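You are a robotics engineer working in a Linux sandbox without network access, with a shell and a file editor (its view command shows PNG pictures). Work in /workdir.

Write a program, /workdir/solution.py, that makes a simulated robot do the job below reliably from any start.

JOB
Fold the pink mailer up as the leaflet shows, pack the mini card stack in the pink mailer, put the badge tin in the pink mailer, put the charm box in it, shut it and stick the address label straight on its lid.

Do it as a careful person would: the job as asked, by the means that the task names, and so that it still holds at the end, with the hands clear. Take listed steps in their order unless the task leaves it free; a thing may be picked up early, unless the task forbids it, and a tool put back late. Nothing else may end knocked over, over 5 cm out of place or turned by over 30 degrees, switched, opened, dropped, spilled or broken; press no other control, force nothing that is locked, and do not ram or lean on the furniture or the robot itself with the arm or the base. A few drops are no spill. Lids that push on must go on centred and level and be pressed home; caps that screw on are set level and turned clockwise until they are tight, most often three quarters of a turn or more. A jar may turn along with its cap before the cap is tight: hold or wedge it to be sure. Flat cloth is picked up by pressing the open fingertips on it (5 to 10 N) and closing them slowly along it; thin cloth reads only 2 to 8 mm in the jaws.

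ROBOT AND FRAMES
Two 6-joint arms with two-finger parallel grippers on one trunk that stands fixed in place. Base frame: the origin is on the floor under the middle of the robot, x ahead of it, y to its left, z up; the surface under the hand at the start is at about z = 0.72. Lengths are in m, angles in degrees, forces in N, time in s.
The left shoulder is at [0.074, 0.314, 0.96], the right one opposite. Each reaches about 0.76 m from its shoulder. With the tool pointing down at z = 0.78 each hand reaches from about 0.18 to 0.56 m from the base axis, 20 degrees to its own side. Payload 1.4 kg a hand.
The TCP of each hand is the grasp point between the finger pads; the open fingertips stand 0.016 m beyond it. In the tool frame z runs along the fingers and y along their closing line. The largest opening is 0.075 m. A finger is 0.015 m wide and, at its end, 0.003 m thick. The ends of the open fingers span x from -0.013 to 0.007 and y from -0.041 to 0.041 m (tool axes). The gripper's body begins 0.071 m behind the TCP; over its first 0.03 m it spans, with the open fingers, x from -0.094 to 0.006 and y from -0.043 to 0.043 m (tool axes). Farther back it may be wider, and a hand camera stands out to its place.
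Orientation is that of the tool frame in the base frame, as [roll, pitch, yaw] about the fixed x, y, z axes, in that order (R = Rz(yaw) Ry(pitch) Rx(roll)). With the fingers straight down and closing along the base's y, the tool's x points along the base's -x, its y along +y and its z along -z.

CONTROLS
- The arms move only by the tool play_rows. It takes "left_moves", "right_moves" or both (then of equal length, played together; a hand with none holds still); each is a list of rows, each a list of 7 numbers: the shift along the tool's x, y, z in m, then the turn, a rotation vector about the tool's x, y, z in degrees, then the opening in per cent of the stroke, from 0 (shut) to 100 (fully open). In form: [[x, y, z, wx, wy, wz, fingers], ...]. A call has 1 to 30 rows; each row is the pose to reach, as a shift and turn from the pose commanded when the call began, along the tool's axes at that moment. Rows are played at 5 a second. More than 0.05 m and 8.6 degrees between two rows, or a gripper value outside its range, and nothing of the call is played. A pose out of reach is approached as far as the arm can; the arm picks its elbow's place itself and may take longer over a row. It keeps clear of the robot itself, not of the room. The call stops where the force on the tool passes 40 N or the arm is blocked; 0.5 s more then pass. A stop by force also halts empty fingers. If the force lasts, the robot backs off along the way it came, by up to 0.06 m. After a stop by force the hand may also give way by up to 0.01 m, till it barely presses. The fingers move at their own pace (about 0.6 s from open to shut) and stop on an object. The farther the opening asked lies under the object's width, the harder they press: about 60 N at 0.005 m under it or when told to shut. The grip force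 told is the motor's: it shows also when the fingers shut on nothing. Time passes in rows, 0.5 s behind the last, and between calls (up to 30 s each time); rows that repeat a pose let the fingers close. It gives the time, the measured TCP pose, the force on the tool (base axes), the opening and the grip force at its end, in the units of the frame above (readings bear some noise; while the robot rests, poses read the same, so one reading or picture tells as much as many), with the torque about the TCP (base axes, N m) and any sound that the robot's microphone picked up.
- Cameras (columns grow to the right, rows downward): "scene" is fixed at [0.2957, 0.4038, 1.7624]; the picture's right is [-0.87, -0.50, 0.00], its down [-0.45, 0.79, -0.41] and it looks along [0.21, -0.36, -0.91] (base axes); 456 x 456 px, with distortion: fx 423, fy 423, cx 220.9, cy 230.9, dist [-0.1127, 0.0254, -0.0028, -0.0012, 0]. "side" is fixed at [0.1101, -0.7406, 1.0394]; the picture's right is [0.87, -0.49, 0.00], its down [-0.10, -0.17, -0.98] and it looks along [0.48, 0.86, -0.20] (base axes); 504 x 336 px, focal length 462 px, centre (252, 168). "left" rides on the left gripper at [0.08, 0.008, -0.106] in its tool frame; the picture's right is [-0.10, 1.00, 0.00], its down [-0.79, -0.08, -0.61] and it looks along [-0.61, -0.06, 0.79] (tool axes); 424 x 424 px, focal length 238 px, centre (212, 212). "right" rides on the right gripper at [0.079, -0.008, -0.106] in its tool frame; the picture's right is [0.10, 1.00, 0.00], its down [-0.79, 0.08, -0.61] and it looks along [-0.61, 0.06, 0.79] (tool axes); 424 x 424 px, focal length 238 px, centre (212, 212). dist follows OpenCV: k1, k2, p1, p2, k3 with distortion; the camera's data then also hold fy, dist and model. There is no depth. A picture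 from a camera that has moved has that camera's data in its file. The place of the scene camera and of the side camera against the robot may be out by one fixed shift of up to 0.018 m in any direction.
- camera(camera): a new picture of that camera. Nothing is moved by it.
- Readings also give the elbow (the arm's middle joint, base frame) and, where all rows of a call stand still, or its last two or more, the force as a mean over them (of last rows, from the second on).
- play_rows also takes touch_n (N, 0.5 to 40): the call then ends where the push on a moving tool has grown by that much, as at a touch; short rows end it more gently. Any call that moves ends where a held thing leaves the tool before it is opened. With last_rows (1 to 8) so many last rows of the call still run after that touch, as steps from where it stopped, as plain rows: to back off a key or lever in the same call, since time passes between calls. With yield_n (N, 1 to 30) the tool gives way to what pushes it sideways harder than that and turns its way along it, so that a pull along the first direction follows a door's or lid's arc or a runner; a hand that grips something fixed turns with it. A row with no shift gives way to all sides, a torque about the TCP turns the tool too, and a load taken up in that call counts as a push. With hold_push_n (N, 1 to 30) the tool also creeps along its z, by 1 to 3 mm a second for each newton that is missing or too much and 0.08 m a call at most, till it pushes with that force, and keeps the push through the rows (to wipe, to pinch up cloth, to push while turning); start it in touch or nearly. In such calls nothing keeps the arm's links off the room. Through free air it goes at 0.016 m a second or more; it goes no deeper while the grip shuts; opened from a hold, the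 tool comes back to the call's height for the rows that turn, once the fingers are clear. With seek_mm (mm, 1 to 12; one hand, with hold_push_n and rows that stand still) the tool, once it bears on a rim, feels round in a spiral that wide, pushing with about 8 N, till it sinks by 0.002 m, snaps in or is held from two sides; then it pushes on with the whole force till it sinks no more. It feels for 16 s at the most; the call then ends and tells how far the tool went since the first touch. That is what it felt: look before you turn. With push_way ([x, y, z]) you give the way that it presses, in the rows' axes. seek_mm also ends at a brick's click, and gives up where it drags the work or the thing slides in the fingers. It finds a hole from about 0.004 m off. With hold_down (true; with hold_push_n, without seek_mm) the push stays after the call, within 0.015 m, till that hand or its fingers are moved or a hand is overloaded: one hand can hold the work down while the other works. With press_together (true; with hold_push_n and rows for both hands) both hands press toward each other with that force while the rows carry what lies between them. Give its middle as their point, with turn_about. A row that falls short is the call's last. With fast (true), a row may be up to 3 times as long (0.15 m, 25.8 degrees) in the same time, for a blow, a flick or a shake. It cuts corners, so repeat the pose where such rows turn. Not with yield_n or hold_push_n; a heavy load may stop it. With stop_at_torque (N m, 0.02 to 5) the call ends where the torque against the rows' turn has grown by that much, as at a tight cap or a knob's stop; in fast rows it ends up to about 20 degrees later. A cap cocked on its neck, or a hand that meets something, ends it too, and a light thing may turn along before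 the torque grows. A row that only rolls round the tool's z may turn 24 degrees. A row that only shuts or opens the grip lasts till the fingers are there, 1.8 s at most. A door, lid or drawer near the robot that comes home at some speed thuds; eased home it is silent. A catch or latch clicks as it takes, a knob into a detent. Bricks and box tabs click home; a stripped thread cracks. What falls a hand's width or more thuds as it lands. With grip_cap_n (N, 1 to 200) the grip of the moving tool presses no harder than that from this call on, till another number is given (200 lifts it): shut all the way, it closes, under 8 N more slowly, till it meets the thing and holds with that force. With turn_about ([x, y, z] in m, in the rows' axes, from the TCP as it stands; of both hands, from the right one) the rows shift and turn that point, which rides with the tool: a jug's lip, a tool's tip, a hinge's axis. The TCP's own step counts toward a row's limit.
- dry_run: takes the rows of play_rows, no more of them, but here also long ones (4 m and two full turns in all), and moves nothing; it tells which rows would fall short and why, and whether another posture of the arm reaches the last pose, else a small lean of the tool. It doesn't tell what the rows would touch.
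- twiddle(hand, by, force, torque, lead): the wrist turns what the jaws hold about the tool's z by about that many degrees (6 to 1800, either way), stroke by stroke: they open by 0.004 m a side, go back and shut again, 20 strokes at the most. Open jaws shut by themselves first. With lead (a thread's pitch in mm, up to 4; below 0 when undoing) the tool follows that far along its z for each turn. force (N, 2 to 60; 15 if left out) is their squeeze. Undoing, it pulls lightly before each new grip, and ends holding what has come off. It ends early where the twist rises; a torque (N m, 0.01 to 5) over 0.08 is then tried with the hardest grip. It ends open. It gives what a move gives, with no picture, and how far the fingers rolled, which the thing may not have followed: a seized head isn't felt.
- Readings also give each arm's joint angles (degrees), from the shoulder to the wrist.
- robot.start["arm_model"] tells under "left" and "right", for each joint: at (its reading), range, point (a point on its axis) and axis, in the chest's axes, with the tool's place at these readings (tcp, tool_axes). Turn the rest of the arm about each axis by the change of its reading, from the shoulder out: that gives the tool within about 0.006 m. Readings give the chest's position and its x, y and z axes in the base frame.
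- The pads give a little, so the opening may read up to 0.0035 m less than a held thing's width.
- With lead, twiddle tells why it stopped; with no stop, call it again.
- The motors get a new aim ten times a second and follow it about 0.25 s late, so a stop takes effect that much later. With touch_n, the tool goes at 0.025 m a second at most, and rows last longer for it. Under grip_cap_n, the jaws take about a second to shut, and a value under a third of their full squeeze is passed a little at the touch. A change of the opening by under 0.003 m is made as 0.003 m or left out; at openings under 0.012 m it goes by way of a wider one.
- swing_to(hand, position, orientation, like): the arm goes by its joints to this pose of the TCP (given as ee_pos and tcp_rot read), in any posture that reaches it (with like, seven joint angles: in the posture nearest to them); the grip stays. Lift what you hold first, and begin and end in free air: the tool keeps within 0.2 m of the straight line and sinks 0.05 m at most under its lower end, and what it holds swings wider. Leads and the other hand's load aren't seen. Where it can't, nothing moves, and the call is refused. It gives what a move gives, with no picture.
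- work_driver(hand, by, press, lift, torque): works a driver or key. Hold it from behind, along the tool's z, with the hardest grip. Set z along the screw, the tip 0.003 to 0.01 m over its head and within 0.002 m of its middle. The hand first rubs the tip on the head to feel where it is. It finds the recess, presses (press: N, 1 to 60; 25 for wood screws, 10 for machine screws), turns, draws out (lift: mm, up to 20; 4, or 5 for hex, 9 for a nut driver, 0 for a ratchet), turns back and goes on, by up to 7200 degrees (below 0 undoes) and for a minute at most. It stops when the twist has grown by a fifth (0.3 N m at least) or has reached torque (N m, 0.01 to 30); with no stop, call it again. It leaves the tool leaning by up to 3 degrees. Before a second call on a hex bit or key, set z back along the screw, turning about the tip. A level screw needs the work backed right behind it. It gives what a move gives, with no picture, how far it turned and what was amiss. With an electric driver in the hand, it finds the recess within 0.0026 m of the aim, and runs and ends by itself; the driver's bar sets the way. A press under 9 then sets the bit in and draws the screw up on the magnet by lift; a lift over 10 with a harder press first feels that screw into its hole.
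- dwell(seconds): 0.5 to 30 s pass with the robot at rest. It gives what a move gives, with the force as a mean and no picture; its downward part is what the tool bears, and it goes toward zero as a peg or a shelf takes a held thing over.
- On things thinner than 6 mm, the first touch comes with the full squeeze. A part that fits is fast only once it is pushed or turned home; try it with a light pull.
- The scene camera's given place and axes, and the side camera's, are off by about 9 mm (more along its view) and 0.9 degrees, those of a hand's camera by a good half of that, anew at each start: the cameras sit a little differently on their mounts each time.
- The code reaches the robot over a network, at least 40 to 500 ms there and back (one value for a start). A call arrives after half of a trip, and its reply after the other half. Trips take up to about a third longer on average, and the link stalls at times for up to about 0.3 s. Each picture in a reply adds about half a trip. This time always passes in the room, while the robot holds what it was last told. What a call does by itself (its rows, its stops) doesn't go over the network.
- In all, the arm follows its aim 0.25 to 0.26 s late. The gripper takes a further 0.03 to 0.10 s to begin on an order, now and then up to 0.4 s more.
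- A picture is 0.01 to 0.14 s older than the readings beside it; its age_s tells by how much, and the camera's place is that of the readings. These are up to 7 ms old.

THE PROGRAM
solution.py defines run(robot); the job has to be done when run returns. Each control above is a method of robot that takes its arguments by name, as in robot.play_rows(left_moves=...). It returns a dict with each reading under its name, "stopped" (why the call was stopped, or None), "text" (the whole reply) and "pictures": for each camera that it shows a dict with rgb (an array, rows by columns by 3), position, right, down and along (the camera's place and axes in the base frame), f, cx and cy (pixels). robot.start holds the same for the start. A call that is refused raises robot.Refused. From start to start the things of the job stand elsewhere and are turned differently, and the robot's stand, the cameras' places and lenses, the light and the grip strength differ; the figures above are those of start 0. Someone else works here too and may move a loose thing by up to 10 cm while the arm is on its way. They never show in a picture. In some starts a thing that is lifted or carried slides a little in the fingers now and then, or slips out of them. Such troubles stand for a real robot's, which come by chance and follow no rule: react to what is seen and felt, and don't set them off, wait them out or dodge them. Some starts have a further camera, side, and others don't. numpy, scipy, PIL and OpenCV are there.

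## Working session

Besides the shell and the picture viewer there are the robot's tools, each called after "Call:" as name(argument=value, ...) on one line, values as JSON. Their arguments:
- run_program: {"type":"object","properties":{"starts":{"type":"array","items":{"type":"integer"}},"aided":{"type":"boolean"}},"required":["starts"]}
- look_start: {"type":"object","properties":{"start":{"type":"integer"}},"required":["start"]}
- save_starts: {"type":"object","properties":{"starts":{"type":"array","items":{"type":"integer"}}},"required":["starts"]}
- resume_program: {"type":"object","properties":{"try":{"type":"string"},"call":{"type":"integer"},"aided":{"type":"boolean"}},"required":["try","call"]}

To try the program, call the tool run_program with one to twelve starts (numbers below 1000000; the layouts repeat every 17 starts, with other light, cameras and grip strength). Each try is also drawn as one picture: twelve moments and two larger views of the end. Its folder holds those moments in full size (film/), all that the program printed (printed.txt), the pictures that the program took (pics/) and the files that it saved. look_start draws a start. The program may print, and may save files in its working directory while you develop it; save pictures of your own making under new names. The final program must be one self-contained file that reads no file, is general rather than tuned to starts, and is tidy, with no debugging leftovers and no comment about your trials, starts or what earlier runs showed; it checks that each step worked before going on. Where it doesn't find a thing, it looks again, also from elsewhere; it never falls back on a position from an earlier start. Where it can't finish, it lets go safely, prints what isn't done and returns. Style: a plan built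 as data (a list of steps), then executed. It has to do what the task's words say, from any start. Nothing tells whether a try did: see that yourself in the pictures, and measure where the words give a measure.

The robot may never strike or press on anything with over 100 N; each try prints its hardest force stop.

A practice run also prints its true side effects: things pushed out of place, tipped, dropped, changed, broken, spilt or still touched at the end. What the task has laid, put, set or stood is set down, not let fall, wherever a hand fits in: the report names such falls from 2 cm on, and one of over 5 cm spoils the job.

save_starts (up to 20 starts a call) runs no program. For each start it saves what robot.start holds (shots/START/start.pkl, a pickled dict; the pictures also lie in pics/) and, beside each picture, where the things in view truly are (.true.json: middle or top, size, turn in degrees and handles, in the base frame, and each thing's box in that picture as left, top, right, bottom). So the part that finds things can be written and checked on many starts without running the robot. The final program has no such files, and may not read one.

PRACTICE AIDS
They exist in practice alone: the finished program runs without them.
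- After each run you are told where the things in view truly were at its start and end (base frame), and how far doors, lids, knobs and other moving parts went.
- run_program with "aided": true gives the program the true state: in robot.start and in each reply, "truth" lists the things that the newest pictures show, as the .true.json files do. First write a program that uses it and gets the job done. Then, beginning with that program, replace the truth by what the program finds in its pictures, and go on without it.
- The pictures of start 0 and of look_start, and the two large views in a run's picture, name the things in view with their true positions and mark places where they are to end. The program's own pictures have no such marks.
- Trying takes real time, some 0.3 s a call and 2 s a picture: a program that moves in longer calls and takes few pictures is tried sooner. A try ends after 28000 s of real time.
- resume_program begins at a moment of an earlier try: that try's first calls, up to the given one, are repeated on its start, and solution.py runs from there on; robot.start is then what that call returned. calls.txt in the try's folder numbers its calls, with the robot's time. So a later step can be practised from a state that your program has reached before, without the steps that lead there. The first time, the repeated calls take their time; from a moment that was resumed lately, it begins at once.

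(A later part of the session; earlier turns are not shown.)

```bash
cd /workdir && cat src/f_fold.py
```

```text
# ---------------------------------------------------------------- folding

Work = namedtuple("Work", "effort side stages pin mailer")
EASY, HARD = 35.0, 90.0
BEST_PLACE = flat_pose(390, -50, 10)


def settled(angle, seconds=0.0):
    """The angle that a crease springs back to after it was held at this one."""
    return max(angle - 7, 0) * (0.68 - 0.18 * np.exp(-seconds / 11))


def chain(side, outer=0.0, bend=0.0):
    """Hinge angles of a side's outer wall, wall top and inner wall."""
    return {f"{SIDE[side]} outer wall": outer, f"{SIDE[side]} wall top": bend / 2, f"{SIDE[side]} inner wall": bend / 2}


def fingertip(finger=0, opening=0.0):
    """The end of one finger (+1 or -1 along the closing line) or of both, in the tool's frame."""
    return FINGERTIP + vec(0, finger * (opening / 2 + 1.5), 0)


def touching(attitudes, mailer, panel, spot, face=-1, least=0.0):
    """Poses in which the shut fingers lie against a panel's outer (-1) or inner (+1) face with their tips at a spot.

    Also tells how far the tips stand off the face because the fingers meet the panel's edge first.
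    """
    frame = mailer.frames()[panel]
    poses = placed(attitudes, apply(frame, vec(*spot, 0)))
    centres, radii = gripper_balls(0, 0)
    own = BEHIND_TIP[:len(radii)] < 65
    local = apply(inv(frame) @ poses, centres[own])
    off = np.where(beside(panel, local) < radii[own] / 2, radii[own] - face * local[..., 2], least).max(-1).clip(least)
    return shift(*np.outer(face * frame[:3, 2], off + CARD / 2)) @ poses, off


def skimming(attitudes, point, finger=0, opening=0.0):
    """Poses with a fingertip over this point and the finger's lowest part at its height."""
    poses = placed(attitudes, point, fingertip(finger, opening))
    centres, radii = gripper_balls(opening, 0)
    end = (BEHIND_TIP[:len(radii)] < 12) & (finger * centres[:, 1] >= 0)
    return shift(z=point[2] - (apply(poses, centres[end])[..., 2] - radii[end]).min(-1)) @ poses


def aside(mailer, side, poses):
    """A cost that keeps a hand's body on its own side of the mailer."""
    return np.maximum(200 - side * apply(inv(mailer.pose) @ poses, vec(-30, 0, -130))[..., 1], 0) / 100


def lying(mailer):
    return {name: frame for name, frame in mailer.frames().items() if frame[2, 2] > cos(4) and frame[2, 3] < TABLE + 12}


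def off_card(mailer, poses, opening):
    """An infinite cost for poses in which a fingertip is not well on a panel that lies on the table."""
    tips = apply(poses, [fingertip(finger, opening) for finger in (1, -1)])
    off = np.min([beside(name, apply(inv(frame), tips)) for name, frame in lying(mailer).items()], axis=0).max(1)
    return np.where(off > -8, np.inf, 0)


def pinning(mailer, side, spots, opening, force):
    """A stage in which the fingertips pin the card to the table at one of some spots, given in the mailer's frame."""
    if opening:
        fin, lean = grid(range(0, 360, 15), range(-45, 46, 15))
        attitudes = attitude(fin, fin, lean)
    else:
        attitudes = ATTITUDES[-ATTITUDES[:, 2, 2] > cos(50)]
    attitudes = flat_pose(0, 0, heading_of(mailer.pose), 0) @ attitudes
    down = np.concatenate([skimming(attitudes, apply(mailer.pose, vec(*spot, CARD)), 0, opening) for spot in spots])
    cost = off_card(mailer, down, opening) + 8 * (1 + down[:, 2, 2])
    return Stage(down, opening, mailer, tuple(lying(mailer)), cost, wrench(-force * UP), ALONE)


def holding(cell, side, spots, work, force):
    """Where a hand can pin the mailer to the table, out of the way of the other hand's coming work."""
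    pin = pinning(cell.mailer, side, spots, 0, force)
    pin = pin._replace(cost=pin.cost + 3 * aside(cell.mailer, side, pin.poses))
    stages = [pin, Stage(pin.poses @ shift(z=-60), 0, cell.mailer, other=ALONE)]
    stages += [pin._replace(mailer=stage.mailer, other=posture(cell, -side, stage)) for stage in work[::-1]]
    return cell.choose(side, stages)[0]


def posture(cell, side, stage):
    return cell.arms[side].solve(stage.poses)[0], stage.opening, stage.force


def plan_work(cell, side, stages, alike=0, spots=(), force=20.0):
    """Choose one hand's way through some stages and, given spots for it, how the other hand pins the mailer meanwhile."""
    stages, pin = [stage._replace(other=ALONE) for stage in stages], None
    for _ in range(2):
        way = picks(stages, cell.thread(side, stages, alike))
        effort = cell.effort
        if not spots:
            break
        pin = holding(cell, -side, spots, way, force)
        effort += cell.effort
        if cell.effort < 10:
            break
        stages = [stage._replace(other=posture(cell, -side, pin)) for stage in stages]
    return Work(effort, side, way, pin, cell.mailer)


def easiest(planner, sides):
    """The work as planned for whichever of these hands does it most easily."""
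    works = []
    for side in sides:
        with suppress(Trouble):
            works.append(planner(side))
        if works and works[-1].effort < EASY:
            break
    return min(works, key=lambda work: work.effort, default=None)


def following(cell, stages, planned):
    """Stages moved along with the mailer, which stood at `planned` when they were made."""
    motion = cell.mailer.pose @ inv(planned.pose)
    if np.linalg.norm(apply(motion, planned.pose[:3, 3]) - planned.pose[:3, 3]) > 20 or abs(heading_of(motion)) > 8:
        raise Trouble("the mailer has moved")
    return [stage._replace(poses=motion @ stage.poses, mailer=stage.mailer.folded({}, motion @ stage.mailer.pose)) for stage in stages]


def hold(cell, side, stage):
    """Come down on the mailer along the fingers and stay pressed on it."""
    cell.travel(side, stage.poses @ shift(z=-60), stage.opening)
    look(cell, side)
    down = following(cell, [stage], stage.mailer)[0].poses
    rows = cell.track(side, [Way(shift(z=8) @ down)], 12)
    rows += cell.track(side, [Way(down), Way(None, None, stage.force)], 4, rows)
    cell.play({side: rows})


def lift_off(cell, side, distance=60):
    """Take the push away and back off, as nearly along the fingers as there is room."""
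    arm = cell.arms[side]
    swerves = np.stack(grid((0, -0.4, 0.4), (0, -0.4, 0.4), (0, 0.6, 3)), 1)
    ways, cost = distance * unit(swerves - arm.target[:3, 2]), np.minimum(np.linalg.norm(swerves, axis=1), 1) * 8
    for share in (0.2, 0.5, 1):
        joints, room = arm.solve(shift(*share * ways.T) @ arm.target)
        short = np.minimum([room - 3, *cell.margins(side, joints, Stage(None, arm.grip, cell.mailer)).values()], 0)
        cost += (short ** 2).sum(0) / 4 + 1000 * (room < 0)
    cell.move(side, Way(None), Way(shift(*ways[cost.argmin()]) @ arm.target), pace=15)


def begin(cell, work):
    """Bring the hands to the start of some work; gives its stages, fitted to where the mailer is then seen."""
    cell.park(work.side if work.pin else -work.side)
    if work.pin:
        hold(cell, -work.side, work.pin)
    cell.travel(work.side, following(cell, work.stages, work.mailer)[0].poses, work.stages[0].opening)
    look(cell, work.side)
    return following(cell, work.stages, work.mailer)


def between(start, goal, share):
    """A pose on the table part of the way from one to another."""
    return flat_pose(*(start + (goal - start) * share)[:2, 3], heading_of(start) + wrap(heading_of(goal) - heading_of(start)) * share)


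def remoteness(start, goal):
    """How far one pose on the table is from another, counting a degree as three millimetres."""
    return np.linalg.norm(np.r_[(goal - start)[:2, 3], 3 * wrap(heading_of(goal) - heading_of(start))])


def dragging(mailer, side, goal, slip):
    """Stages in which the open fingertips press on the card and draw it along; they slip on it by a share of its way."""
    down = pinning(mailer, side, [(x, y) for x in (-25, 0, 25, 85, 140, 180) for y in (-25, 25)], 70, 4.0)
    middle, stages = apply(down.poses, FINGERTIP), []
    for share in (0, 0.5, 1):
        state = mailer.folded({}, between(mailer.pose, goal, share))
        motion = state.pose @ inv(mailer.pose)
        ends = middle + (1 + slip) * (apply(motion, middle) - middle)
        poses = shift(*ends.T) @ turn(2, (1 + 1.5 * slip) * heading_of(motion)) @ shift(*-middle.T) @ down.poses
        stages.append(down._replace(poses=poses, mailer=state, cost=off_card(state, poses, 70) if share else down.cost))
    above = [stage._replace(poses=shift(z=height) @ stage.poses, force=FREE, cost=0.0) for stage, height in ((stages[0], 60), (stages[0], 8), (stages[-1], 60))]
    return above[:2] + [stages[0]._replace(force=FREE, cost=0.0)] + stages + above[2:]


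def gripping(frame, out, along, tilt, flip):
    """Poses that grip a panel with the fingertips at a spot, from its free edge, turned by `tilt` in its plane."""
    return frame @ shift(out, along) @ turn(2, tilt) @ turn(1, -90) @ turn(2, 90 * flip) @ shift(*-FINGERTIP)


def towing(mailer, side, goal):
    """Stages in which the fingers take the standing front wall and carry the mailer by it."""
    along, tilt, flip = grid((-40, -25, 25, 40), range(-45, 46, 15), (1, -1))
    stages = []
    for share, out, opening, lift in ((0, 95, 40, 0), (0, 40, 40, 0), (0, 40, 0, 0), (0, 40, 0, 3), (0.5, 40, 0, 3), (1, 40, 0, 3),
                                      (1, 40, 0, 0), (1, 40, 40, 0), (1, 95, 40, 0)):
        state = mailer.folded({}, between(mailer.pose, goal, share))
        poses = shift(z=lift) @ gripping(state.frames()["front wall"], out, along, tilt, flip)
        stages.append(Stage(poses, opening, state, ("front wall",), (tilt / 45) ** 2 + (along / 40) ** 2 / 3))
    return stages


def slide(cell, goal):
    """Bring the mailer to a place on the table, stroke by stroke."""
    slip = 1.0
    for _ in range(10):
        mailer, far = cell.mailer, remoteness(cell.mailer.pose, goal)
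        say("   slide", round(far), round(slip, 2), six_of(inv(goal) @ mailer.pose)[[0, 1, 5]])
        if far < 16:
            return
        standing = mailer.angles["front wall"] > 60
        for share in min(1, (200 if standing else 80) / far) * vec(1, 0.6, 0.3):
            aim = between(mailer.pose, goal, share)

            def planner(side):
                stages = towing(mailer, side, aim) if standing else dragging(mailer, side, aim, slip)
                return plan_work(cell, side, stages, len(stages) - 1)
            work = easiest(planner, sorted(SIDE, key=lambda side: np.linalg.norm((cell.arms[side].target - mailer.pose)[:3, 3])))
            if work and work.effort < HARD:
                break
        if work is None:
            raise Trouble("no hand can slide the mailer")
        stages = begin(cell, work)
        cell.follow(work.side, stages[1:2], pace=12)
        cell.follow(work.side, stages[2:4], pace=4)
        cell.follow(work.side, stages[4:], pace=10)
        cell.mailer = stages[-1].mailer
        look(cell, work.side, moved=40)
        slip = np.clip((1 + slip) * (remoteness(mailer.pose, aim) + 15) / (remoteness(mailer.pose, cell.mailer.pose) + 15) - 1, 0, 1.6)
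    raise Trouble("the mailer does not slide to its place")


def crowding(cell, mailer):
    """A cost for the mailer's being too near other things, or over the table's edge."""
    corners = np.concatenate([apply(frame, np.c_[outline, np.zeros(len(outline))]) for name, frame in mailer.frames().items()
                              for ends in [PANELS[name].outline] for outline in (ends, (ends + np.roll(ends, 1, 0)) / 2)])
    gaps = [block.distance(corners).min() - (35 if name == "address label" else 15) for name, block in cell.blocks.items()]
    worked = [mailer.point(name, 70, 0) for name in ("front wall", "left inner wall", "right inner wall")]
    gaps.append(apply(inv(cell.places["table's edge"]), worked)[:, 0].min() - 10)
    return (np.minimum(gaps, 0) ** 2).sum() / 4


def good_places(cell):
    """Places that the mailer has room in, those first that suit the arms best and are nearest."""
    poses = flat_pose(*grid(range(325, 446, 15), range(-230, 71, 20), range(-20, 31, 5)))
    costs = np.array([(remoteness(BEST_PLACE, pose) / 25) ** 2 + remoteness(cell.mailer.pose, pose) / 40
                      + crowding(cell, cell.mailer.folded({}, pose)) for pose in poses])
    chosen = []
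    for i in np.argsort(costs):
        if costs[i] < costs.min() + 45 and all(remoteness(pose, poses[i]) > 32 for pose in chosen):
            chosen.append(poses[i])
    return chosen


def arranged(cell, planner, sides):
    """Some work, planned; if the arms cannot do it well where the mailer stands, it is first slid to where they can."""
    mailer, work = cell.mailer, easiest(planner, sides)
    best, least = None, work.effort - EASY if work else np.inf
    for pose in good_places(cell)[:14] if least > HARD - EASY else ():
        cell.mailer = mailer.folded({}, pose)
        elsewhere = easiest(planner, sides)
        if elsewhere and elsewhere.effort < least:
            best, least = pose, elsewhere.effort
        if least < EASY:
            break
    cell.mailer = mailer
    if best is not None:
        slide(cell, best)
        work = easiest(planner, sides)
    if work is None:
        raise Trouble("the arms cannot get at the work")
    return work


def eased(cell, side, work, hinge, seconds):
    """Keep a panel at the end of its way for a while, then go back until it has sprung back as far as it will."""
    cell.wait(seconds)
    cell.trace("far", side, "scene")
    rest = settled(work[-1].mailer.angles[hinge], seconds + 3)
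    return [stage for stage in work[-2::-1] if stage.mailer.angles[hinge] > rest - 10], rest


def prying(mailer, panel, alongs, pin, rock=32):
    """Stages in which one finger pins the card behind a crease while the other grips the panel's edge and takes it up."""
    reach, start = PANELS[panel].outline[:, 0].max(), mailer.angles[panel]
    hinge = mailer.folded({panel: 0}).frames()[panel]
    fin, along, nod = grid((90, -90), alongs, range(-40, 41, 10))
    behind = min(OPEN - reach - 1, 16)

    def stage(tilt, gripped=False, height=0.0, force=pin, share=1.0):
        angle = start + max(tilt, 0) * (1 + behind / reach) * gripped
        width = reach * cos(angle - tilt) + behind * cos(tilt) - 3 if gripped else OPEN
        pivot = hinge @ shift(-behind, along, CARD / 2 + height)
        poses = pivot @ turn(1, -tilt) @ shift(width / 2 + 3, 0, 6 * np.abs(sin(nod))) @ turn(0, nod) @ attitude(fin) @ shift(*-FINGERTIP)
        load = wrench(-force * UP, share * (pivot[:, :3, 3] - apply(poses, FINGERTIP)))
        return Stage(poses, reach * cos(start) - 7 if gripped else OPEN, mailer.folded({panel: angle}), (panel, PANELS[panel].parent),
                     np.abs(nod) / 30, load)

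    return ([stage(-2, height=height, force=0) for height in (45, 18, 0)] + [stage(-2, share=0), stage(-2, True, share=0.6)]
            + [stage(tilt, True) for tilt in (rock / 2, rock)] + [stage(rock), stage(rock / 2, height=25, force=0)])


def level(cell, side, stage):
    """Press both open fingertips down; tells how the planned poses must be moved to lie as the fingers found the work."""
    arm, correction = cell.arms[side], np.eye(4)
    ends = [fingertip(finger, stage.opening) for finger in (1, -1)]
    for _ in range(2):
        cell.move(side, Way(correction @ stage.poses, None, stage.force), pace=4)
        planned = apply(stage.poses, ends)
        rise = apply(arm.pose, ends)[:, 2] - planned[:, 2]
        line = planned[0] - planned[1]
        tilt = unit(np.cross(line, UP)) * atan(rise[0] - rise[1], np.linalg.norm(line))
        correction = shift(z=rise.mean()) @ about(planned.mean(0), pose_of(np.r_[0, 0, 0, tilt]))
        say("   level", rise)
    return correction


def pry(cell, panel, sides, alongs, least, squeeze, pin, rock=34, pace=9, tries=6):
    """Pry a flat panel up, again and again, until it stays open by an angle."""
    side = arranged(cell, lambda side: plan_work(cell, side, prying(cell.mailer, panel, alongs, pin, rock), 8), sides).side
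    cell.park(-side)
    variant = cell.thread(side, prying(cell.mailer, panel, alongs, pin, rock), 8)
    cell.travel(side, picks(prying(cell.mailer, panel, alongs, pin, rock), variant)[0].poses, OPEN)
    for attempt in range(tries + 1):
        cell.follow(side, picks(prying(cell.mailer, panel, alongs, pin, rock), variant)[1:2], pace=12)
        look(cell, side, [span(panel, 0, 35)] * (attempt > 0))
        if cell.mailer.angles[panel] >= least or attempt == tries:
            break
        work = picks(prying(cell.mailer, panel, alongs, pin, rock), variant)
        cell.follow(side, work[2:3], pace=5)
        correction = level(cell, side, work[3])
        work = [stage._replace(poses=correction @ stage.poses) for stage in work]
        cell.follow(side, work[3:4], pace=5)
        cell.move(side, Way(None, work[4].opening, work[4].force), pace=9, grip_cap_n=squeeze)
        cell.trace("in %.0f" % work[4].opening, side)
        cell.follow(side, work[5:7], pace=pace, fast=pace > 9, rest=1)
        cell.trace("up", side, SIDE[side])
        cell.follow(side, work[7:8], pace=3, grip_cap_n=200)
        cell.follow(side, work[8:], pace=12)
    cell.follow(side, picks(prying(cell.mailer, panel, alongs, pin, rock), variant)[:1], pace=15)
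    if cell.mailer.angles[panel] < least:
        raise Trouble(f"the {panel} does not come up")


def paging(mailer, side, top):
    """Stages that take the lid by a wing and turn it over like a page; the card may swivel in the fingers."""
    wall, wing = "back wall", f"{SIDE[side]} lid wing"
    tilt, bend, flip = grid(range(-50, 51, 10), range(0, 50, 8), (1, -1))
    start, ajar = mailer.angles[wall], mailer.angles[wing]

    def stage(angle, opening=0.0):
        state = mailer.folded({wall: angle, "lid": 0})
        poses = gripping(state.frames()["lid"] @ PANELS[wing].hinge @ turn(1, -bend), 28, -side * 52, side * tilt, flip)
        return Stage(poses, opening, state, (wing, "lid"), (bend / 25) ** 2 + (tilt / 50) ** 2)

    taken = stage(start, 24)
    entry = placed(taken.poses, mailer.point(wing, 60, -side * 56) + vec(0, 0, max(20 - ajar, 0) / 3))
    return ([taken._replace(poses=shift(z=30) @ entry, touches=()), taken._replace(poses=entry), taken]
            + [stage(angle) for angle in np.linspace(start, top, 13)])


def raise_back_wall(cell, side, top=126, seconds=28):
    wall, spots = "back wall", [(x, -side * 55) for x in (-38, -26)]
    work = begin(cell, arranged(cell, lambda side: plan_work(cell, side, paging(cell.mailer, side, top), 3, spots, 22), [side]))
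    cell.follow(side, work[:3], pace=7)
    cell.trace("at", side, SIDE[side])
    cell.move(side, Way(None, 0), rest=1, grip_cap_n=200)
    cell.trace("grip", side, "scene")
    cell.follow(side, work[3:9], pace=14)
    cell.trace("turn", side, "scene")
    cell.follow(side, work[9:], pace=14)
    cell.trace("turn", side, "scene")
    back, rest = eased(cell, side, work, wall, seconds)
    cell.follow(side, back, pace=14)
    cell.trace("back", side, "scene")
    cell.mailer = cell.mailer.folded({wall: rest})
    cell.move(side, Way(None, 50), rest=1)
    lift_off(cell, side)
    lift_off(cell, -side)
    look(cell, -side, [span(wall, 50, 110), span("lid", -10, 40)])


def pushing(state, side, panel, spot, most=12, least=0):
    """A stage in which the shut fingers push on a panel's outer face, or on its edge with their tips somewhat off the face."""
    poses, off = touching(flat_pose(0, 0, heading_of(state.pose), 0) @ ATTITUDES, state, panel, spot, -1, least)
    return Stage(poses, 0, state, (), np.where(off > most, np.inf, 8 * (off / most) ** 2 + aside(state, side, poses)))


def straddling(state, first, second, touches, nods, twists=(0,)):
    """A stage with one fingertip at each of two points of the mailer's frame; the hand may nod about the line through them."""
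    line = unit(second - first)
    nod, twist, flip = grid(nods, twists, (0, 180))
    poses = state.pose @ shift(*(first + second) / 2) @ turn(2, atan(-line[0], line[1]) + twist) @ turn(0, np.degrees(np.arcsin(line[2])))
    poses = poses @ turn(1, nod) @ attitude(flip) @ shift(*-FINGERTIP)
    return Stage(poses, np.linalg.norm(second - first), state, touches, (nod / 40) ** 2 + (twist / 15) ** 2)


def coming_up(mailer, stage, away):
    """Two stages that bring the fingers down beside where they begin to push."""
    return [Stage(shift(*away + vec(0, 0, height)) @ stage.poses, 0, mailer) for height in (50, 0)]


def carrying_over(mailer, side, top):
    """Stages in which the shut fingers come against the front wall's raised edge and carry the wall over the base."""
    wall = "front wall"
    push = [pushing(mailer.folded({wall: angle}), side, wall, (np.interp(angle, (25, 80), (52, 44)), -side * 55),
                    np.interp(angle, (30, 100), (26, 12)), np.interp(angle, (25, 55), (8, 0)))
            for angle in np.linspace(mailer.angles[wall] + 2, top, 10)]
    return coming_up(mailer, push[0], -18 * mailer.pose[:3, 0]) + push


def rolling(mailer, side):
    """Stages that lift a side's inner wall, take it and the outer wall between the fingers and close them on each other."""
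    inner = f"{SIDE[side]} inner wall"
    bent = mailer.angles[inner] + mailer.angles[f"{SIDE[side]} wall top"]
    stages = [pushing(mailer.folded(chain(side, *angles)), side, inner, (out, side * 18), *off)
              for angles, out, off in (((0, bent + 2), 50, (24, 8)), ((3, bent + 15), 47, (22, 5)), ((12, 48), 37, (16,)), ((32, 62), 32, (12,)))]
    touches = carried_by(f"{SIDE[side]} outer wall") + [f"{SIDE[side]} {end} ear" for end in END.values()]
    for angles, *tips in (((45, 75), (165, 30), (115, 84)), ((50, 100), (122, 36), (88, 78)), ((68, 102), (105, 38), (70, 72)),
                          ((90, 103), (90, 38), (53, 58)), ((90, 135), (90, 37), (61, 45)), ((90, 172), (89, 37), (76, 37))):
        stages.append(straddling(mailer.folded(chain(side, *angles)), *[vec(-16, side * y, z) for y, z in tips[::-side]], touches,
                                 range(-52, 21, 4), (-10, 0, 10) if angles[0] < 90 else (0,)))
    return coming_up(mailer, stages[0], 18 * side * mailer.pose[:3, 1]) + stages


def roll_in(cell, side):
    spots = [(x, -side * y) for x in (-22, -8, 8) for y in (35, 50)]
    work = begin(cell, arranged(cell, lambda side: plan_work(cell, side, rolling(cell.mailer, side), 2, spots), [side]))
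    cell.follow(side, work[:2], pace=9)
    cell.trace("in", side, SIDE[side])
    for i in range(2, len(work)):
        cell.follow(side, work[i:i + 1], pace=8)
        cell.trace("roll", side, "scene")
    cell.move(side, Way(None, 0), rest=5, grip_cap_n=25)
    cell.trace("pinch", side, SIDE[side])
    cell.mailer = work[-1].mailer
    cell.move(side, Way(None, 26), rest=1, grip_cap_n=200)
    cell.trace("open", side, SIDE[side])
    lift_off(cell, side)
    lift_off(cell, -side)
    look(cell, side)


def raise_front_wall(cell, top=150, seconds=6):
    wall = "front wall"
    planned = arranged(cell, lambda side: plan_work(cell, side, carrying_over(cell.mailer, side, top), 2,
                                                    [(x, -side * y) for x in (15, 30) for y in (40, 60)]), (RIGHT, LEFT))
    side, work = planned.side, begin(cell, planned)
    cell.follow(side, work[:2], pace=9)
    cell.trace("in", side, SIDE[side])
    cell.follow(side, work[2:6], pace=7)
    cell.trace("up", side, "scene")
    cell.follow(side, work[6:], pace=9)
    back, rest = eased(cell, side, work, wall, seconds)
    cell.follow(side, back, pace=12)
    cell.mailer = cell.mailer.folded({wall: rest})
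    lift_off(cell, side)
    lift_off(cell, -side)
    look(cell, -side, [span(wall, 50, 110)])


def turning_in(mailer, side, end, top):
    """Stages in which the shut fingers push an ear, low down, round into the box."""
    ear = f"{SIDE[side]} {END[end]} ear"
    along, now = -side * end * 15, mailer.angles[ear]
    attitudes = flat_pose(0, 0, heading_of(mailer.pose), 0) @ ATTITUDES
    stages = [Stage(placed(attitudes, mailer.point(ear, out, along + up * np.sign(along), -depth)), 0, mailer)
              for out, up, depth in ((44, 14, 28), (36, 0, 16))]
    return stages + [pushing(mailer.folded({ear: angle}), side, ear, (34, along)) for angle in np.linspace(now + 10, top, 8)]


def fold_ear(cell, side, end, top=160, seconds=2):
    ear, spots = f"{SIDE[side]} {END[end]} ear", [(x, -side * 135) for x in (-20, 0)]
    work = begin(cell, arranged(cell, lambda side: plan_work(cell, side, turning_in(cell.mailer, side, end, top), 0, spots, 22), [side]))
    cell.follow(side, work[:2], pace=9)
    cell.trace("in", side, SIDE[side])
    cell.follow(side, work[2:], pace=9)
    back, rest = eased(cell, side, work, ear, seconds)
    cell.follow(side, back, pace=12)
    cell.mailer = cell.mailer.folded({ear: rest})
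    lift_off(cell, side)
    lift_off(cell, -side)
    look(cell, -side, [span(ear, 40, 120)])
```

```bash
cd /workdir && cat src/h_label.py src/x_dev.py src/y1.py src/y3.py; cat dev/m.sh dev/o.sh dev/mk2.py
```

```text
# ---------------------------------------------------------------- labelling

LABEL = "address label"
LABEL_GRIP = shift(14 - LABEL_LENGTH / 2)


def examine(cell, side, name, distance=200):
    """Bring a hand's camera over a thing and find its place there."""
    centre = apply(cell.places[name], vec(0, 0, THINGS[name].size[2]))
    attitudes = ATTITUDES[(ATTITUDES[:, 2, :3] @ LINE_OF_SIGHT) < -cos(40)]
    cell.travel(side, viewing(cell, side, centre, (distance, distance + 40), attitudes, 30 * (1 + attitudes[:, 2, :3] @ LINE_OF_SIGHT)), OPEN)
    picture = photograph(cell, side)
    pose = locate(picture, name, cell.places[name], (120, 120, THINGS[name].ranges[2]))
    cell.found(picture, name, pose)
    if pose is None:
        raise Trouble(f"the {name} is not where it was")
    note_place(cell, name, pose)


def label_grips():
    """Tool poses, in the label's frame, that pinch its free end, and what speaks against each."""
    yaw, pitch, fin = grid(range(-50, 51, 10), range(20, 56, 5), (90, -90))
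    return LABEL_GRIP @ turn(2, yaw) @ attitude(fin, 0, 90 - pitch) @ shift(*-FINGERTIP), (yaw / 15) ** 2 + ((pitch - 20) / 10) ** 2


def peeling(cell):
    """Stages that take the label by the end that stands out from the feeder and draw it off."""
    grips, cost = label_grips()
    label = cell.places[LABEL] @ shift(z=FEEDER_TOP)
    return [Stage(label @ motion @ grips @ shift(z=-back), opening, cell.mailer, touches, cost)
            for motion, back, opening, touches in ((shift(z=5), 45, 36, ()), (shift(), 0, 36, (LABEL,)), (shift(), 0, 0, (LABEL,)),
                                                   (shift(-10, 0, 12), 0, 0, (LABEL,)), (shift(-15, 0, 70), 0, 0, ()))]
# ---- development only
import os, pickle, sys, time
np.set_printoptions(precision=1, suppress=True, linewidth=200)
OUT=open('out.txt','w')
def say(*a): print(*a,file=OUT); OUT.flush()
START=int(os.getcwd().split('start')[-1]) if 'start' in os.getcwd() else 0
CAL={6:{LEFT:[.2,.3,.3,2.9,-.1,1.8,17.6,2.9,-5,-.3,-.9,-.1],RIGHT:[-.9,.2,0,.9,-2,-2.8,3.9,2.9,-3.4,.1,-.8,-.2]}}
short=lambda n:''.join(w[0] for w in n.split())
LONG={short(n):n for n in PANELS}
def ang(**a): return {LONG[k]:v for k,v in a.items()}
KEEP=None
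class Dev(Cell):
    told=0; n=0; t=0; G=np.eye(4); step=None
    def __init__(s,robot):
        s.mock=type(robot).__name__=='Sim'; s.truth={}
        if s.mock: globals().update(JOINT_SAG=np.zeros(6),JOINT_PLAY=np.zeros(6))
        if robot.start['time_s']>1 and not s.mock:
            import glob
            for f in sorted(glob.glob(f'/workdir/runs/*_start{START}/ck_*.pkl'),reverse=True):
                d=pickle.load(open(f,'rb'))
                if abs(d['t']-robot.start['time_s'])<.01: break
            else: raise SystemExit('no checkpoint')
            blank=pickle.load(open(f'/workdir/shots/{START%17}/start.pkl','rb')); Cell.__init__(s,type('R',(),{'start':blank})); s.robot=robot
            arms=d.pop('arms'); m=d.pop('mailer'); s.blocks={k:Block(*v) for k,v in d.pop('blocks').items()}; s.__dict__.update(d); s.mailer=Mailer(*m); say('resumed',f,s.step)
            for k in SIDE: s.arms[k].__dict__.update(arms[k])
        else: Cell.__init__(s,robot)
        s.note(robot.start)
    def checkpoint(s,step):
        s.step=step
        if s.mock: return
        s.wait(.5); d={k:v for k,v in s.__dict__.items() if k not in('robot',)}
        d.update(arms={k:a.__dict__ for k,a in s.arms.items()},mailer=(s.mailer.pose,s.mailer.angles),blocks={k:(b.pose,b.size) for k,b in s.blocks.items()})
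        pickle.dump(d,open(f'ck_{s.n:04d}.pkl','wb')); say(f'CHECKPOINT #{s.n} t{s.t:.0f} {step}')
    def looked(s,p,m,a,doubts):
        t=s.true_mailer(); d=six_of(inv(t.pose)@m.pose)
        say(f'   look #{s.n} {len(a)} {a.mean() if len(a) else 0:.2f} d{d} moved{six_of(inv(s.mailer.pose)@m.pose)[[0,1,5]]} ±{doubts["pose"]:.1f} '+' '.join(f"{short(n)}={m.angles[n]:.0f}±{v:.0f}({t.angles[n]:.0f})" for n,v in doubts.items() if n!='pose' and(v>1.5 or abs(m.angles[n]-t.angles[n])>2 or abs(m.angles[n]-s.mailer.angles[n])>2)))
        im=p.rgb.copy(); im[p.hidden>0]=im[p.hidden>0]*.8+(0,0,30); im=cv2.resize(im.astype('uint8'),None,fx=1.5,fy=1.5,interpolation=cv2.INTER_CUBIC)[...,::-1].copy()
        e=visible_edges(p,m); o,c=edge_offsets(p,e,3)
        for q,oo,cc in zip(e.pixels,o,c): cv2.circle(im,tuple(int(v) for v in ((q+.5)*1.5-.5)*8),9,(0,160,0) if cc>.4 and abs(oo)<1.5 else (0,255,255) if cc>.4 else (0,0,255),-1,cv2.LINE_AA,3)
        cv2.imwrite(f'look_{s.n:04d}.jpg',im); pickle.dump(dict(rgb=p.rgb.astype('uint8'),hidden=np.packbits(p.hidden>0),pose=p.pose,focal=p.focal,centre=p.centre,distortion=p.distortion,guess=(s.mailer.pose,s.mailer.angles),found=(m.pose,m.angles),true=(t.pose,t.angles)),open(f'look_{s.n:04d}.pkl','wb'))
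    def note(s,r):
        s.fresh=set()
        for t in r.get('truth') or []: n=t['name'].replace('pink mailer ',''); s.truth[n]=t; s.fresh.add(n)
        s.t=r.get('time_s',s.t)
    def call(s,c,**k):
        r=Cell.call(s,c,**k); s.n+=1; s.note(r)
        if TEXT: say('TEXT',s.n,[k for k in r if not k.startswith(('left_','right_'))],[l for l in r['text'].split('\n') if not l.startswith(('left_','right_','chest','time_s'))])
        if r.get('sound'): say('   SOUND #%d'%s.n,r['sound'])
        if r.get('stopped') or any('out of reach' in k for k in r): say('   STOP #%d'%s.n,r.get('stopped'),[r[k] for k in r if 'out of reach' in k])
        return r
    def true_mailer(s):
        m=s.truth['pink mailer']; return Mailer(s.G@flat_pose(1000*m['centre'][0],1000*m['centre'][1],m['yaw']+90),{n:t['now'] for n,t in s.truth.items() if n in PANELS})
    def cheat(s,*cams):
        for c in cams: s.call('camera',camera=c)
        s.mailer=s.true_mailer()
    def show(s,tag,side=None,cam=None,pt=FINGERTIP):
        if cam: s.call('camera',camera=cam)
        m=s.truth['pink mailer']; o=f'#{s.n} t{s.t:.0f} {tag}'
        if side:
            a=s.arms[side]; B=inv(s.mailer.pose); o+=f' tip{apply(B@a.pose,pt)} err{apply(B@a.pose,pt)-apply(B@a.target,pt)} F{B[:3,:3]@a.load} w{a.width:.1f} lag {np.linalg.norm(six_of(inv(a.reading)@a.command).reshape(2,3),axis=1).round()}'
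        say(o,'|',np.array(m['centre'])*1000,round(m['yaw']+90,1),m['tilt'],' '.join(f"{short(n)}{'' if n in s.fresh else '~'}={t['now']:.{0 if abs(t['now'])>9 else 1}f}" for n,t in s.truth.items() if 'now' in t and abs(t['now'])>.45))
    def thread(s,side,stages,alike=0): return s.planned(Cell.thread,side,stages,alike)
    def route(s,side,goal,opening):
        t=time.time(); r=Cell.route(s,side,goal,opening)
        if VERBOSE and time.time()-t>1.5: say(f'   route {SIDE[side]} {time.time()-t:.1f}s',len(r))
        return r
    def planned(s,f,side,stages,*a):
        t=time.time()
        try: r=f(s,side,stages,*a)
        except Trouble:
            say('   NO WAY',SIDE[side],np.r_[s.mailer.pose[:2,3],heading_of(s.mailer.pose)].round())
            for j,st in enumerate(stages if VERBOSE>1 and not s.told else []):
                s.told=1
                q,room=s.arms[side].solve(st.poses); k=(room>1)&np.isfinite(st.cost)
                if not k.any(): say('    ',j,'unreachable',room.max().round(1)); continue
                M=s.margins(side,q[k],pick(st,k)); w=np.min(list(M.values()),0); i=w.argmax(); say('    ',j,'reach',k.sum(),'free',(w>-12).sum(),{n:round(v[i]) for n,v in M.items() if v[i]<0})
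            raise
        if VERBOSE:
            w={}; rooms=[]; A=[]
            for j,st in enumerate(picks(stages,r)):
                q,room=s.arms[side].solve(st.poses); rooms.append(room)
                for n,v in s.margins(side,q,st).items():
                    if v<w.get(n,(-1,))[0]: w[n]=(round(float(v)),j)
                R=(inv(flat_pose(0,0,heading_of(s.mailer.pose)))@st.poses)[:3,:3] if s.mailer else st.poses; tw,ln=atan(R[1,2],R[0,2]),np.degrees(np.arccos(np.clip(-R[2,2],-1,1))); U=inv(attitude(0,tw,ln))[:3,:3]@R
                a=f'{wrap(-atan(U[1,0],U[0,0])):.0f}/{tw:.0f}/{ln:.0f}'
                if VERBOSE>2: say('     ',j,q.round(0),room.round(0),a)
                if not A or A[-1]!=a: A.append(a)
            say(f'   {f.__name__} {SIDE[side]} {time.time()-t:.1f}s room {min(rooms):.0f} effort {s.effort:.0f}',w,' '.join(A if VERBOSE>1 else A[:1]+A[1:][-1:]))
        return r
    def observe(s,tag='',*a,**k):
        if not s.mock: s.call('camera',camera='scene')
        guess=s.mailer; true=s.true_mailer()
        s.mailer=Mailer(true.pose,{**(guess.angles if guess else {}),**{n:a for n,a in true.angles.items() if n in s.fresh}}); s.show(tag)
    def trace(s,tag,side=None,cam=None,pt=FINGERTIP):
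        if VERBOSE: s.show(tag,side,None if s.mock else cam,pt)
    def begin(s):
        if s.step: return
        s.cheat()
        for k in SIDE: s.park(k)
        if s.mock:
            for n,(P,) in pickle.load(open('/workdir/dev/places.pkl','rb'))[s.robot.layout].items(): note_place(s,n,P)
            if not CALIBRATE: return
        def surv():
            p=photograph(s)
            for n in THINGS:
                miss=survey(s,p,[n]); t=s.truth.get(n); P=s.places.get(n)
                say('   ',n,round(p.rating,2),miss or np.r_[P[:2,3],heading_of(P)],t and not miss and np.r_[(inv(s.G)@P)[:2,3]-1000*np.array(t['centre'][:2]),wrap(heading_of(P)-t['yaw']-90*(n=='address label'),180)])
        if not s.mock: surv()
        calibrate(s); s.G=s.mailer.pose@inv(s.true_mailer().pose)
        if not s.mock: surv()
        say('L',s.arms[LEFT].errors,'\nR',s.arms[RIGHT].errors,'\nG',six_of(inv(s.true_mailer().pose)@s.G@s.true_mailer().pose)); s.checkpoint('calibrated')
real_look=look
def look(c,side=None,choices=(),moved=14.0):
    if c.mock and not CALIBRATE: c.cheat(); return {}
    try: d=real_look(c,side,choices,moved)
    except Trouble:
        if not RESCUE: raise
        say('   LOOK FAILED'); d={}
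    if RESCUE:
        t=c.true_mailer(); e=six_of(inv(t.pose)@c.mailer.pose); bad={n:a for n,a in t.angles.items() if n in c.fresh and abs(a-c.mailer.angles[n])>8}
        if bad: say('   RESCUE',{short(n):(round(c.mailer.angles[n]),a) for n,a in bad.items()}); c.mailer=c.mailer.folded(bad)
        if np.abs(e).max()>7: say('   RESCUE',e); c.mailer=c.mailer.folded({},t.pose)
    return d
def steps(c,*todo):
    names=[' '.join([t[0].__name__]+[str(a) for a in t[1:3] if not isinstance(a,tuple)]) for t in todo]
    for n,t in list(zip(names,todo))[names.index(c.step)+1 if c.step in names else 0:]:
        say('>>',n); t[0](c,*t[1:]); c.show('done'); c.checkpoint(n)
RESCUE=1; VERBOSE=1; TEXT=0; CALIBRATE=0
def run(robot):
    import traceback
    c=Dev(robot)
    try: main(c)
    except Exception: say(''.join(traceback.format_exc().splitlines(True)[-7:]))
def place(c): slide(c,good_places(c)[0])
TODO=[(place,),(pry,'front wall',(RIGHT,LEFT),(-50,-25,25,50),17,13,20,35),(pry,'left lid wing',(LEFT,RIGHT),(-58,),17,7,13),(raise_back_wall,LEFT),(raise_front_wall,),(fold_ear,RIGHT,FRONT),(fold_ear,RIGHT,BACK),(fold_ear,LEFT,FRONT),(fold_ear,LEFT,BACK),
      (pry,'left inner wall',(LEFT,),(-25,0,25),17,7,14),(roll_in,LEFT),(pry,'right inner wall',(RIGHT,),(-25,0,25),17,7,14),(roll_in,RIGHT)]
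def main(c):
    c.begin()
    if c.mock and not c.step: c.robot.set(**SET); c.wait(.5); c.cheat()
    steps(c,*TODO[FROM:TO])
FROM=0;TO=99;SET={}
def found(s,p,name,pose):
    t=s.truth.get(name); say(f'   found #{s.n}',name,round(p.rating,2),pose is not None and t and np.r_[(inv(s.G)@pose)[:2,3]-1000*np.array(t['centre'][:2]),wrap(heading_of(inv(s.G)@pose)-t['yaw']-90*(name=='address label'),180)])
Dev.found=found
def lab(c,tag,*cams):
    for k in cams: 
        if not c.mock and (k!='side' or 'side' in c.robot.start['pictures']): c.call('camera',camera=k)
    t=c.truth[LABEL]; a=c.arms[RIGHT]; P=inv(a.pose@shift(*FINGERTIP))@c.G@flat_pose(*1000*np.array(t['centre'][:2]),t['yaw']+90,1000*t['centre'][2])
    say(f'#{c.n} {tag}',{k:v for k,v in t.items() if k not in('name','box','size')},LABEL in c.fresh,'in tool',P[:3,3],'w%.1f'%a.width,a.load)
def label_test(c):
    if not c.mock: examine(c,RIGHT,LABEL)
    grips,cost=label_grips(); st=peeling(c); spot=c.mailer.pose@shift(SPOT,0,CARD)
    def lay(up,back=0,opening=0): return Stage(shift(z=up)@spot@grips@shift(z=-back),opening,c.mailer,tuple(PANELS),cost)
    st2=[lay(70),lay(4),lay(6,40,10)]
    cost2=c.rate_alike(RIGHT,st2)[1]; st[0]=st[0]._replace(cost=cost+cost2); v=c.thread(RIGHT,st,4); w=picks(st,v); w2=picks(st2,v)
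    g=grips[v[0]]; pitch=np.degrees(np.arcsin(-g[2,2])); say('pitch',pitch,'yaw',atan(g[1,2],g[0,2]))
    c.travel(RIGHT,w[0].poses,36); lab(c,'before','right')
    c.follow(RIGHT,w[1:2],pace=6); lab(c,'at','right','side')
    c.move(RIGHT,Way(None,0),rest=3,grip_cap_n=CAP); lab(c,'shut','right','side')
    c.follow(RIGHT,w[3:4],pace=3); lab(c,'peel','right','side')
    c.follow(RIGHT,w[4:],pace=8); lab(c,'up','right','side')
    c.travel(RIGHT,w2[0].poses,pace=8); lab(c,'over','right','side')
    pin=holding(c,LEFT,[(SPOT+25,0)],w2[1:],6)
    c.travel(LEFT,pin.poses@shift(z=-70),0); lab(c,'watch','left')
    for up in (45,30,18,10,4):
        c.move(RIGHT,Way(shift(z=up-4)@w2[1].poses),pace=4); lab(c,f'down {up}','left','right')
    c.move(LEFT,Way(shift(z=8)@pin.poses),pace=12); c.move(LEFT,Way(pin.poses),Way(None,None,pin.force),pace=4); lab(c,'pinned','left','right')
    c.move(RIGHT,Way(shift(z=3)@w2[1].poses,8),rest=2,grip_cap_n=200); lab(c,'open','left','right')
    for back in (8,16,28):
        c.move(RIGHT,Way(shift(*-back*unit(w2[1].poses[:3,2]*(1,1,0))+(0,0,3))@w2[1].poses),pace=4); lab(c,f'back {back}','left','right')
    lift_off(c,RIGHT); c.park(RIGHT)
    c.move(LEFT,Way(shift(*-55*c.mailer.pose[:3,0])@pin.poses,None,pin.force/2),pace=6); lab(c,'wiped','left')
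    lift_off(c,LEFT); lab(c,'end','left','scene')
SPOT=12; CAP=10
def main(c):
    global CAP
    c.begin()
    if START>16 or c.mock:
        CAP=5 if START>33 else 200; steps(c,(label_test,))
    else: steps(c,*TODO)
#!/bin/bash
cd /workdir; python3 dev/loc2.py "$@" 2>&1 | grep -v '^  File\|^    [a-z~^]\|^ *[~^]\|^Traceback' | sed 's/ 721.4\]/]/; s/ 0\.0 / /' | cut -c1-${W:-230}
#!/bin/bash
# o.sh RUN [grep]
cd /workdir; for d in runs/$1_*; do echo "== $d"; grep -v "   best \|   thread " $d/out.txt | grep -E "${2:-.}" | sed 's/ 72[12]\.[0-9]\]/]/; s/ 0\.0 / /' | cut -c1-${W:-190}; done
import sys,os
d=os.path.dirname(os.path.abspath(__file__))+'/../src/'
def source(extra): return '\n\n'.join(open(d+f).read() for f in sorted(x for x in os.listdir(d) if x[0]<'x' and x.endswith('.py'))+list(extra))
if __name__=='__main__': open(d+'../solution.py','w').write(source(sys.argv[1:]))
```

```bash
cd /workdir && cat runs/042_start6/out.txt | tail -50 | cut -c1-200; ls runs/042_start6 | head -50; cat dev/loc2.py
```

```text
CHECKPOINT #54 t121 calibrated
>> place
   slide 102 1.0 [ -0.4  87.9 -17.5]
   thread left 0.2s room 11 effort 0 {} 0/-0/0 34/34/0
   look #58 129 0.94 d[ 1.6 -0.4 -0.5 -0.1 -0.   0. ] moved[ 1.6 -0.4  0. ] ±0.6 
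   look #63 164 0.92 d[ 1.8 -0.7  0.6  0.3 -0.  -0. ] moved[ 3.9 -7.8 -7.7] ±0.5 
   slide 36 1.0 [  4.7  10.2 -11.5]
   thread left 0.3s room 10 effort 0 {} -0/-0/0 29/29/0
   look #66 157 0.86 d[ 1.6 -1.7  0.8  0.1 -0.1 -0.2] moved[-0.2 -1.  -0.2] ±0.6 
   look #71 140 0.93 d[ 0.7 -0.3  1.   0.2 -0.  -0.1] moved[  6.1   5.4 -10.3] ±0.4 
   slide 32 1.6 [  5.7   4.5 -10.5]
   thread left 0.2s room 11 effort 0 {} -0/-0/0 36/36/0
   look #74 161 0.86 d[ 3.1  0.7  0.7  0.1 -0.1  0.1] moved[2.4 1.  0.2] ±0.6 
   look #79 187 0.92 d[ 2.3  0.9  0.9  0.2 -0.  -0.4] moved[  6.6   2.6 -10. ] ±0.3 
   slide 31 1.6 [ 9.1  3.2 -9.8]
   thread left 0.2s room 27 effort 0 {} -0/-0/0 33/33/0
   look #82 168 0.87 d[ 3.5  1.5  0.6  0.1 -0.1 -0.4] moved[1.2 0.5 0. ] ±0.5 
   look #88 207 0.91 d[ 1.  -0.2  0.5  0.1 -0.1 -0.8] moved[ 1.7 -2.3 -9.2] ±0.4 
   slide 28 1.6 [ 2.9 -2.  -9.2]
   thread left 0.3s room 24 effort 0 {} -105/-105/0 -74/-74/0
   look #91 137 0.88 d[-0.4 -1.  -0.   0.4 -0.1 -0.9] moved[-1.4 -0.8 -0.1] ±0.7 
   look #96 139 0.87 d[ 0.5 -0.6  0.6  0.1 -0.  -0.7] moved[ 0.6 -3.3 -8. ] ±0.6 
   slide 25 1.6 [-0.9 -3.9 -8.1]
   thread left 0.3s room 9 effort 0 {} -0/-0/0 28/28/0
   look #99 168 0.84 d[ 2.7  0.7  0.   0.3  0.2 -0.5] moved[2.2 1.3 0.2] ±0.6 
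   look #104 161 0.92 d[ 3.   1.6  0.7  0.2 -0.1 -0.3] moved[ 6.9 -1.2 -7. ] ±0.4 
   slide 22 1.6 [ 9.2 -0.1 -6.8]
   thread left 0.3s room 26 effort 0 {} -105/-105/0 -82/-82/0
   look #107 134 0.89 d[ 0.  -1.3  0.7  0.2 -0.2 -0.8] moved[-3.  -2.9 -0.4] ±0.6 
   look #112 132 0.87 d[ 0.7 -0.9  0.7  0.  -0.2  0. ] moved[ 1.4 -2.5 -5. ] ±0.9 
   slide 17 1.6 [-2.  -4.9 -5.4]
   thread left 0.3s room 14 effort 0 {} 15/15/0 33/33/0
   look #115 142 0.91 d[ 1.8  1.2 -0.1  0.2 -0.   0.2] moved[1.2 2.1 0.1] ±0.5 
   look #120 198 0.93 d[ 2.5  1.6  0.7  0.3 -0.   0.3] moved[ 4.5 -0.5 -5.3] ±0.4 
   slide 17 1.6 [ 5.9  1.5 -5.1]
   thread left 0.3s room 10 effort 0 {} 0/0/0 17/17/0
   look #123 155 0.86 d[ 0.3 -0.6  0.1  0.2  0.1  0. ] moved[-2.2 -2.2 -0.3] ±0.6 
   look #128 143 0.89 d[ 1.5 -1.4  0.5  0.1 -0.2 -0.8] moved[ 6.   0.8 -4.9] ±0.4 
   slide 16 1.6 [ 3.6 -1.2 -5.2]
   thread left 0.3s room 28 effort 0 {} -0/-0/0 18/18/0
   look #132 172 0.86 d[ 3.8  0.1  0.4  0.1 -0.2 -0.6] moved[2.3 1.5 0.1] ±0.5 
   look #137 201 0.91 d[ 1.1 -0.6  0.7  0.2 -0.1 -0.9] moved[ 0.9 -1.7 -5.5] ±0.5 
                 ~~~~^^^^^^^^^^
  File "solution.py", line 1722, in place
    def place(c): slide(c,good_places(c)[0])
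                  ~~~~~^^^^^^^^^^^^^^^^^^^^^
  File "solution.py", line 1297, in slide
    raise Trouble("the mailer does not slide to its place")
<run_path>.Trouble: the mailer does not slide to its place

calls.txt
ck_0054.pkl
film
film.png
look_0058.jpg
look_0058.pkl
look_0063.jpg
look_0063.pkl
look_0066.jpg
look_0066.pkl
look_0071.jpg
look_0071.pkl
look_0074.jpg
look_0074.pkl
look_0079.jpg
look_0079.pkl
look_0082.jpg
look_0082.pkl
look_0088.jpg
look_0088.pkl
look_0091.jpg
look_0091.pkl
look_0096.jpg
look_0096.pkl
look_0099.jpg
look_0099.pkl
look_0104.jpg
look_0104.pkl
look_0107.jpg
look_0107.pkl
look_0112.jpg
look_0112.pkl
look_0115.jpg
look_0115.pkl
look_0120.jpg
look_0120.pkl
look_0123.jpg
look_0123.pkl
look_0128.jpg
look_0128.pkl
look_0132.jpg
look_0132.pkl
look_0137.jpg
look_0137.pkl
out.txt
pics
printed.txt
solution.py
"""python3 dev/loc2.py START file... [k=v]: run src on the mock; film -> v/a.png"""
import sys,os; sys.path.insert(0,os.path.dirname(__file__))
from sim import *
from mk2 import source
def program(start,*files):
    os.makedirs('/tmp/l_start%s'%start,exist_ok=True); os.chdir('/tmp/l_start%s'%start)
    G={'__name__':'sol'}; open('sol.py','w').write(source(files)); exec(compile(source(files),'/tmp/l_start%s/sol.py'%start,'exec'),G); G['say']=print; return G
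def report(s): print('near',s.near,'hits',sorted(set((a[0]+a.split('_',1)[1],b) for a,b in s.hits if not(a.split('_')[1][0]=='f' and a[-1]=='0' and b.replace('_',' ') in list(PAN)+['table']))))
if __name__=='__main__':
    kw={a.split('=')[0]:eval(a.split('=',1)[1]) for a in sys.argv if '=' in a}; film=kw.pop('film',1); eye=kw.pop('eye',None); win=kw.pop('win',None); over=kw.pop('G',{}); log=kw.pop('log',None)
    s=Sim(int(sys.argv[1])%17,**kw); G=program(sys.argv[1],*[a for a in sys.argv[2:] if '=' not in a]); G.update(over); s.filming=film; s.log=log
    if eye: s.eye=eye
    try: G['run'](s)
    finally:
        report(s)
        if s.film: s.sheet(HERE+'/../v/a.png',s.film[int(win[0]/film):int(win[1]/film)] if win else None)
```

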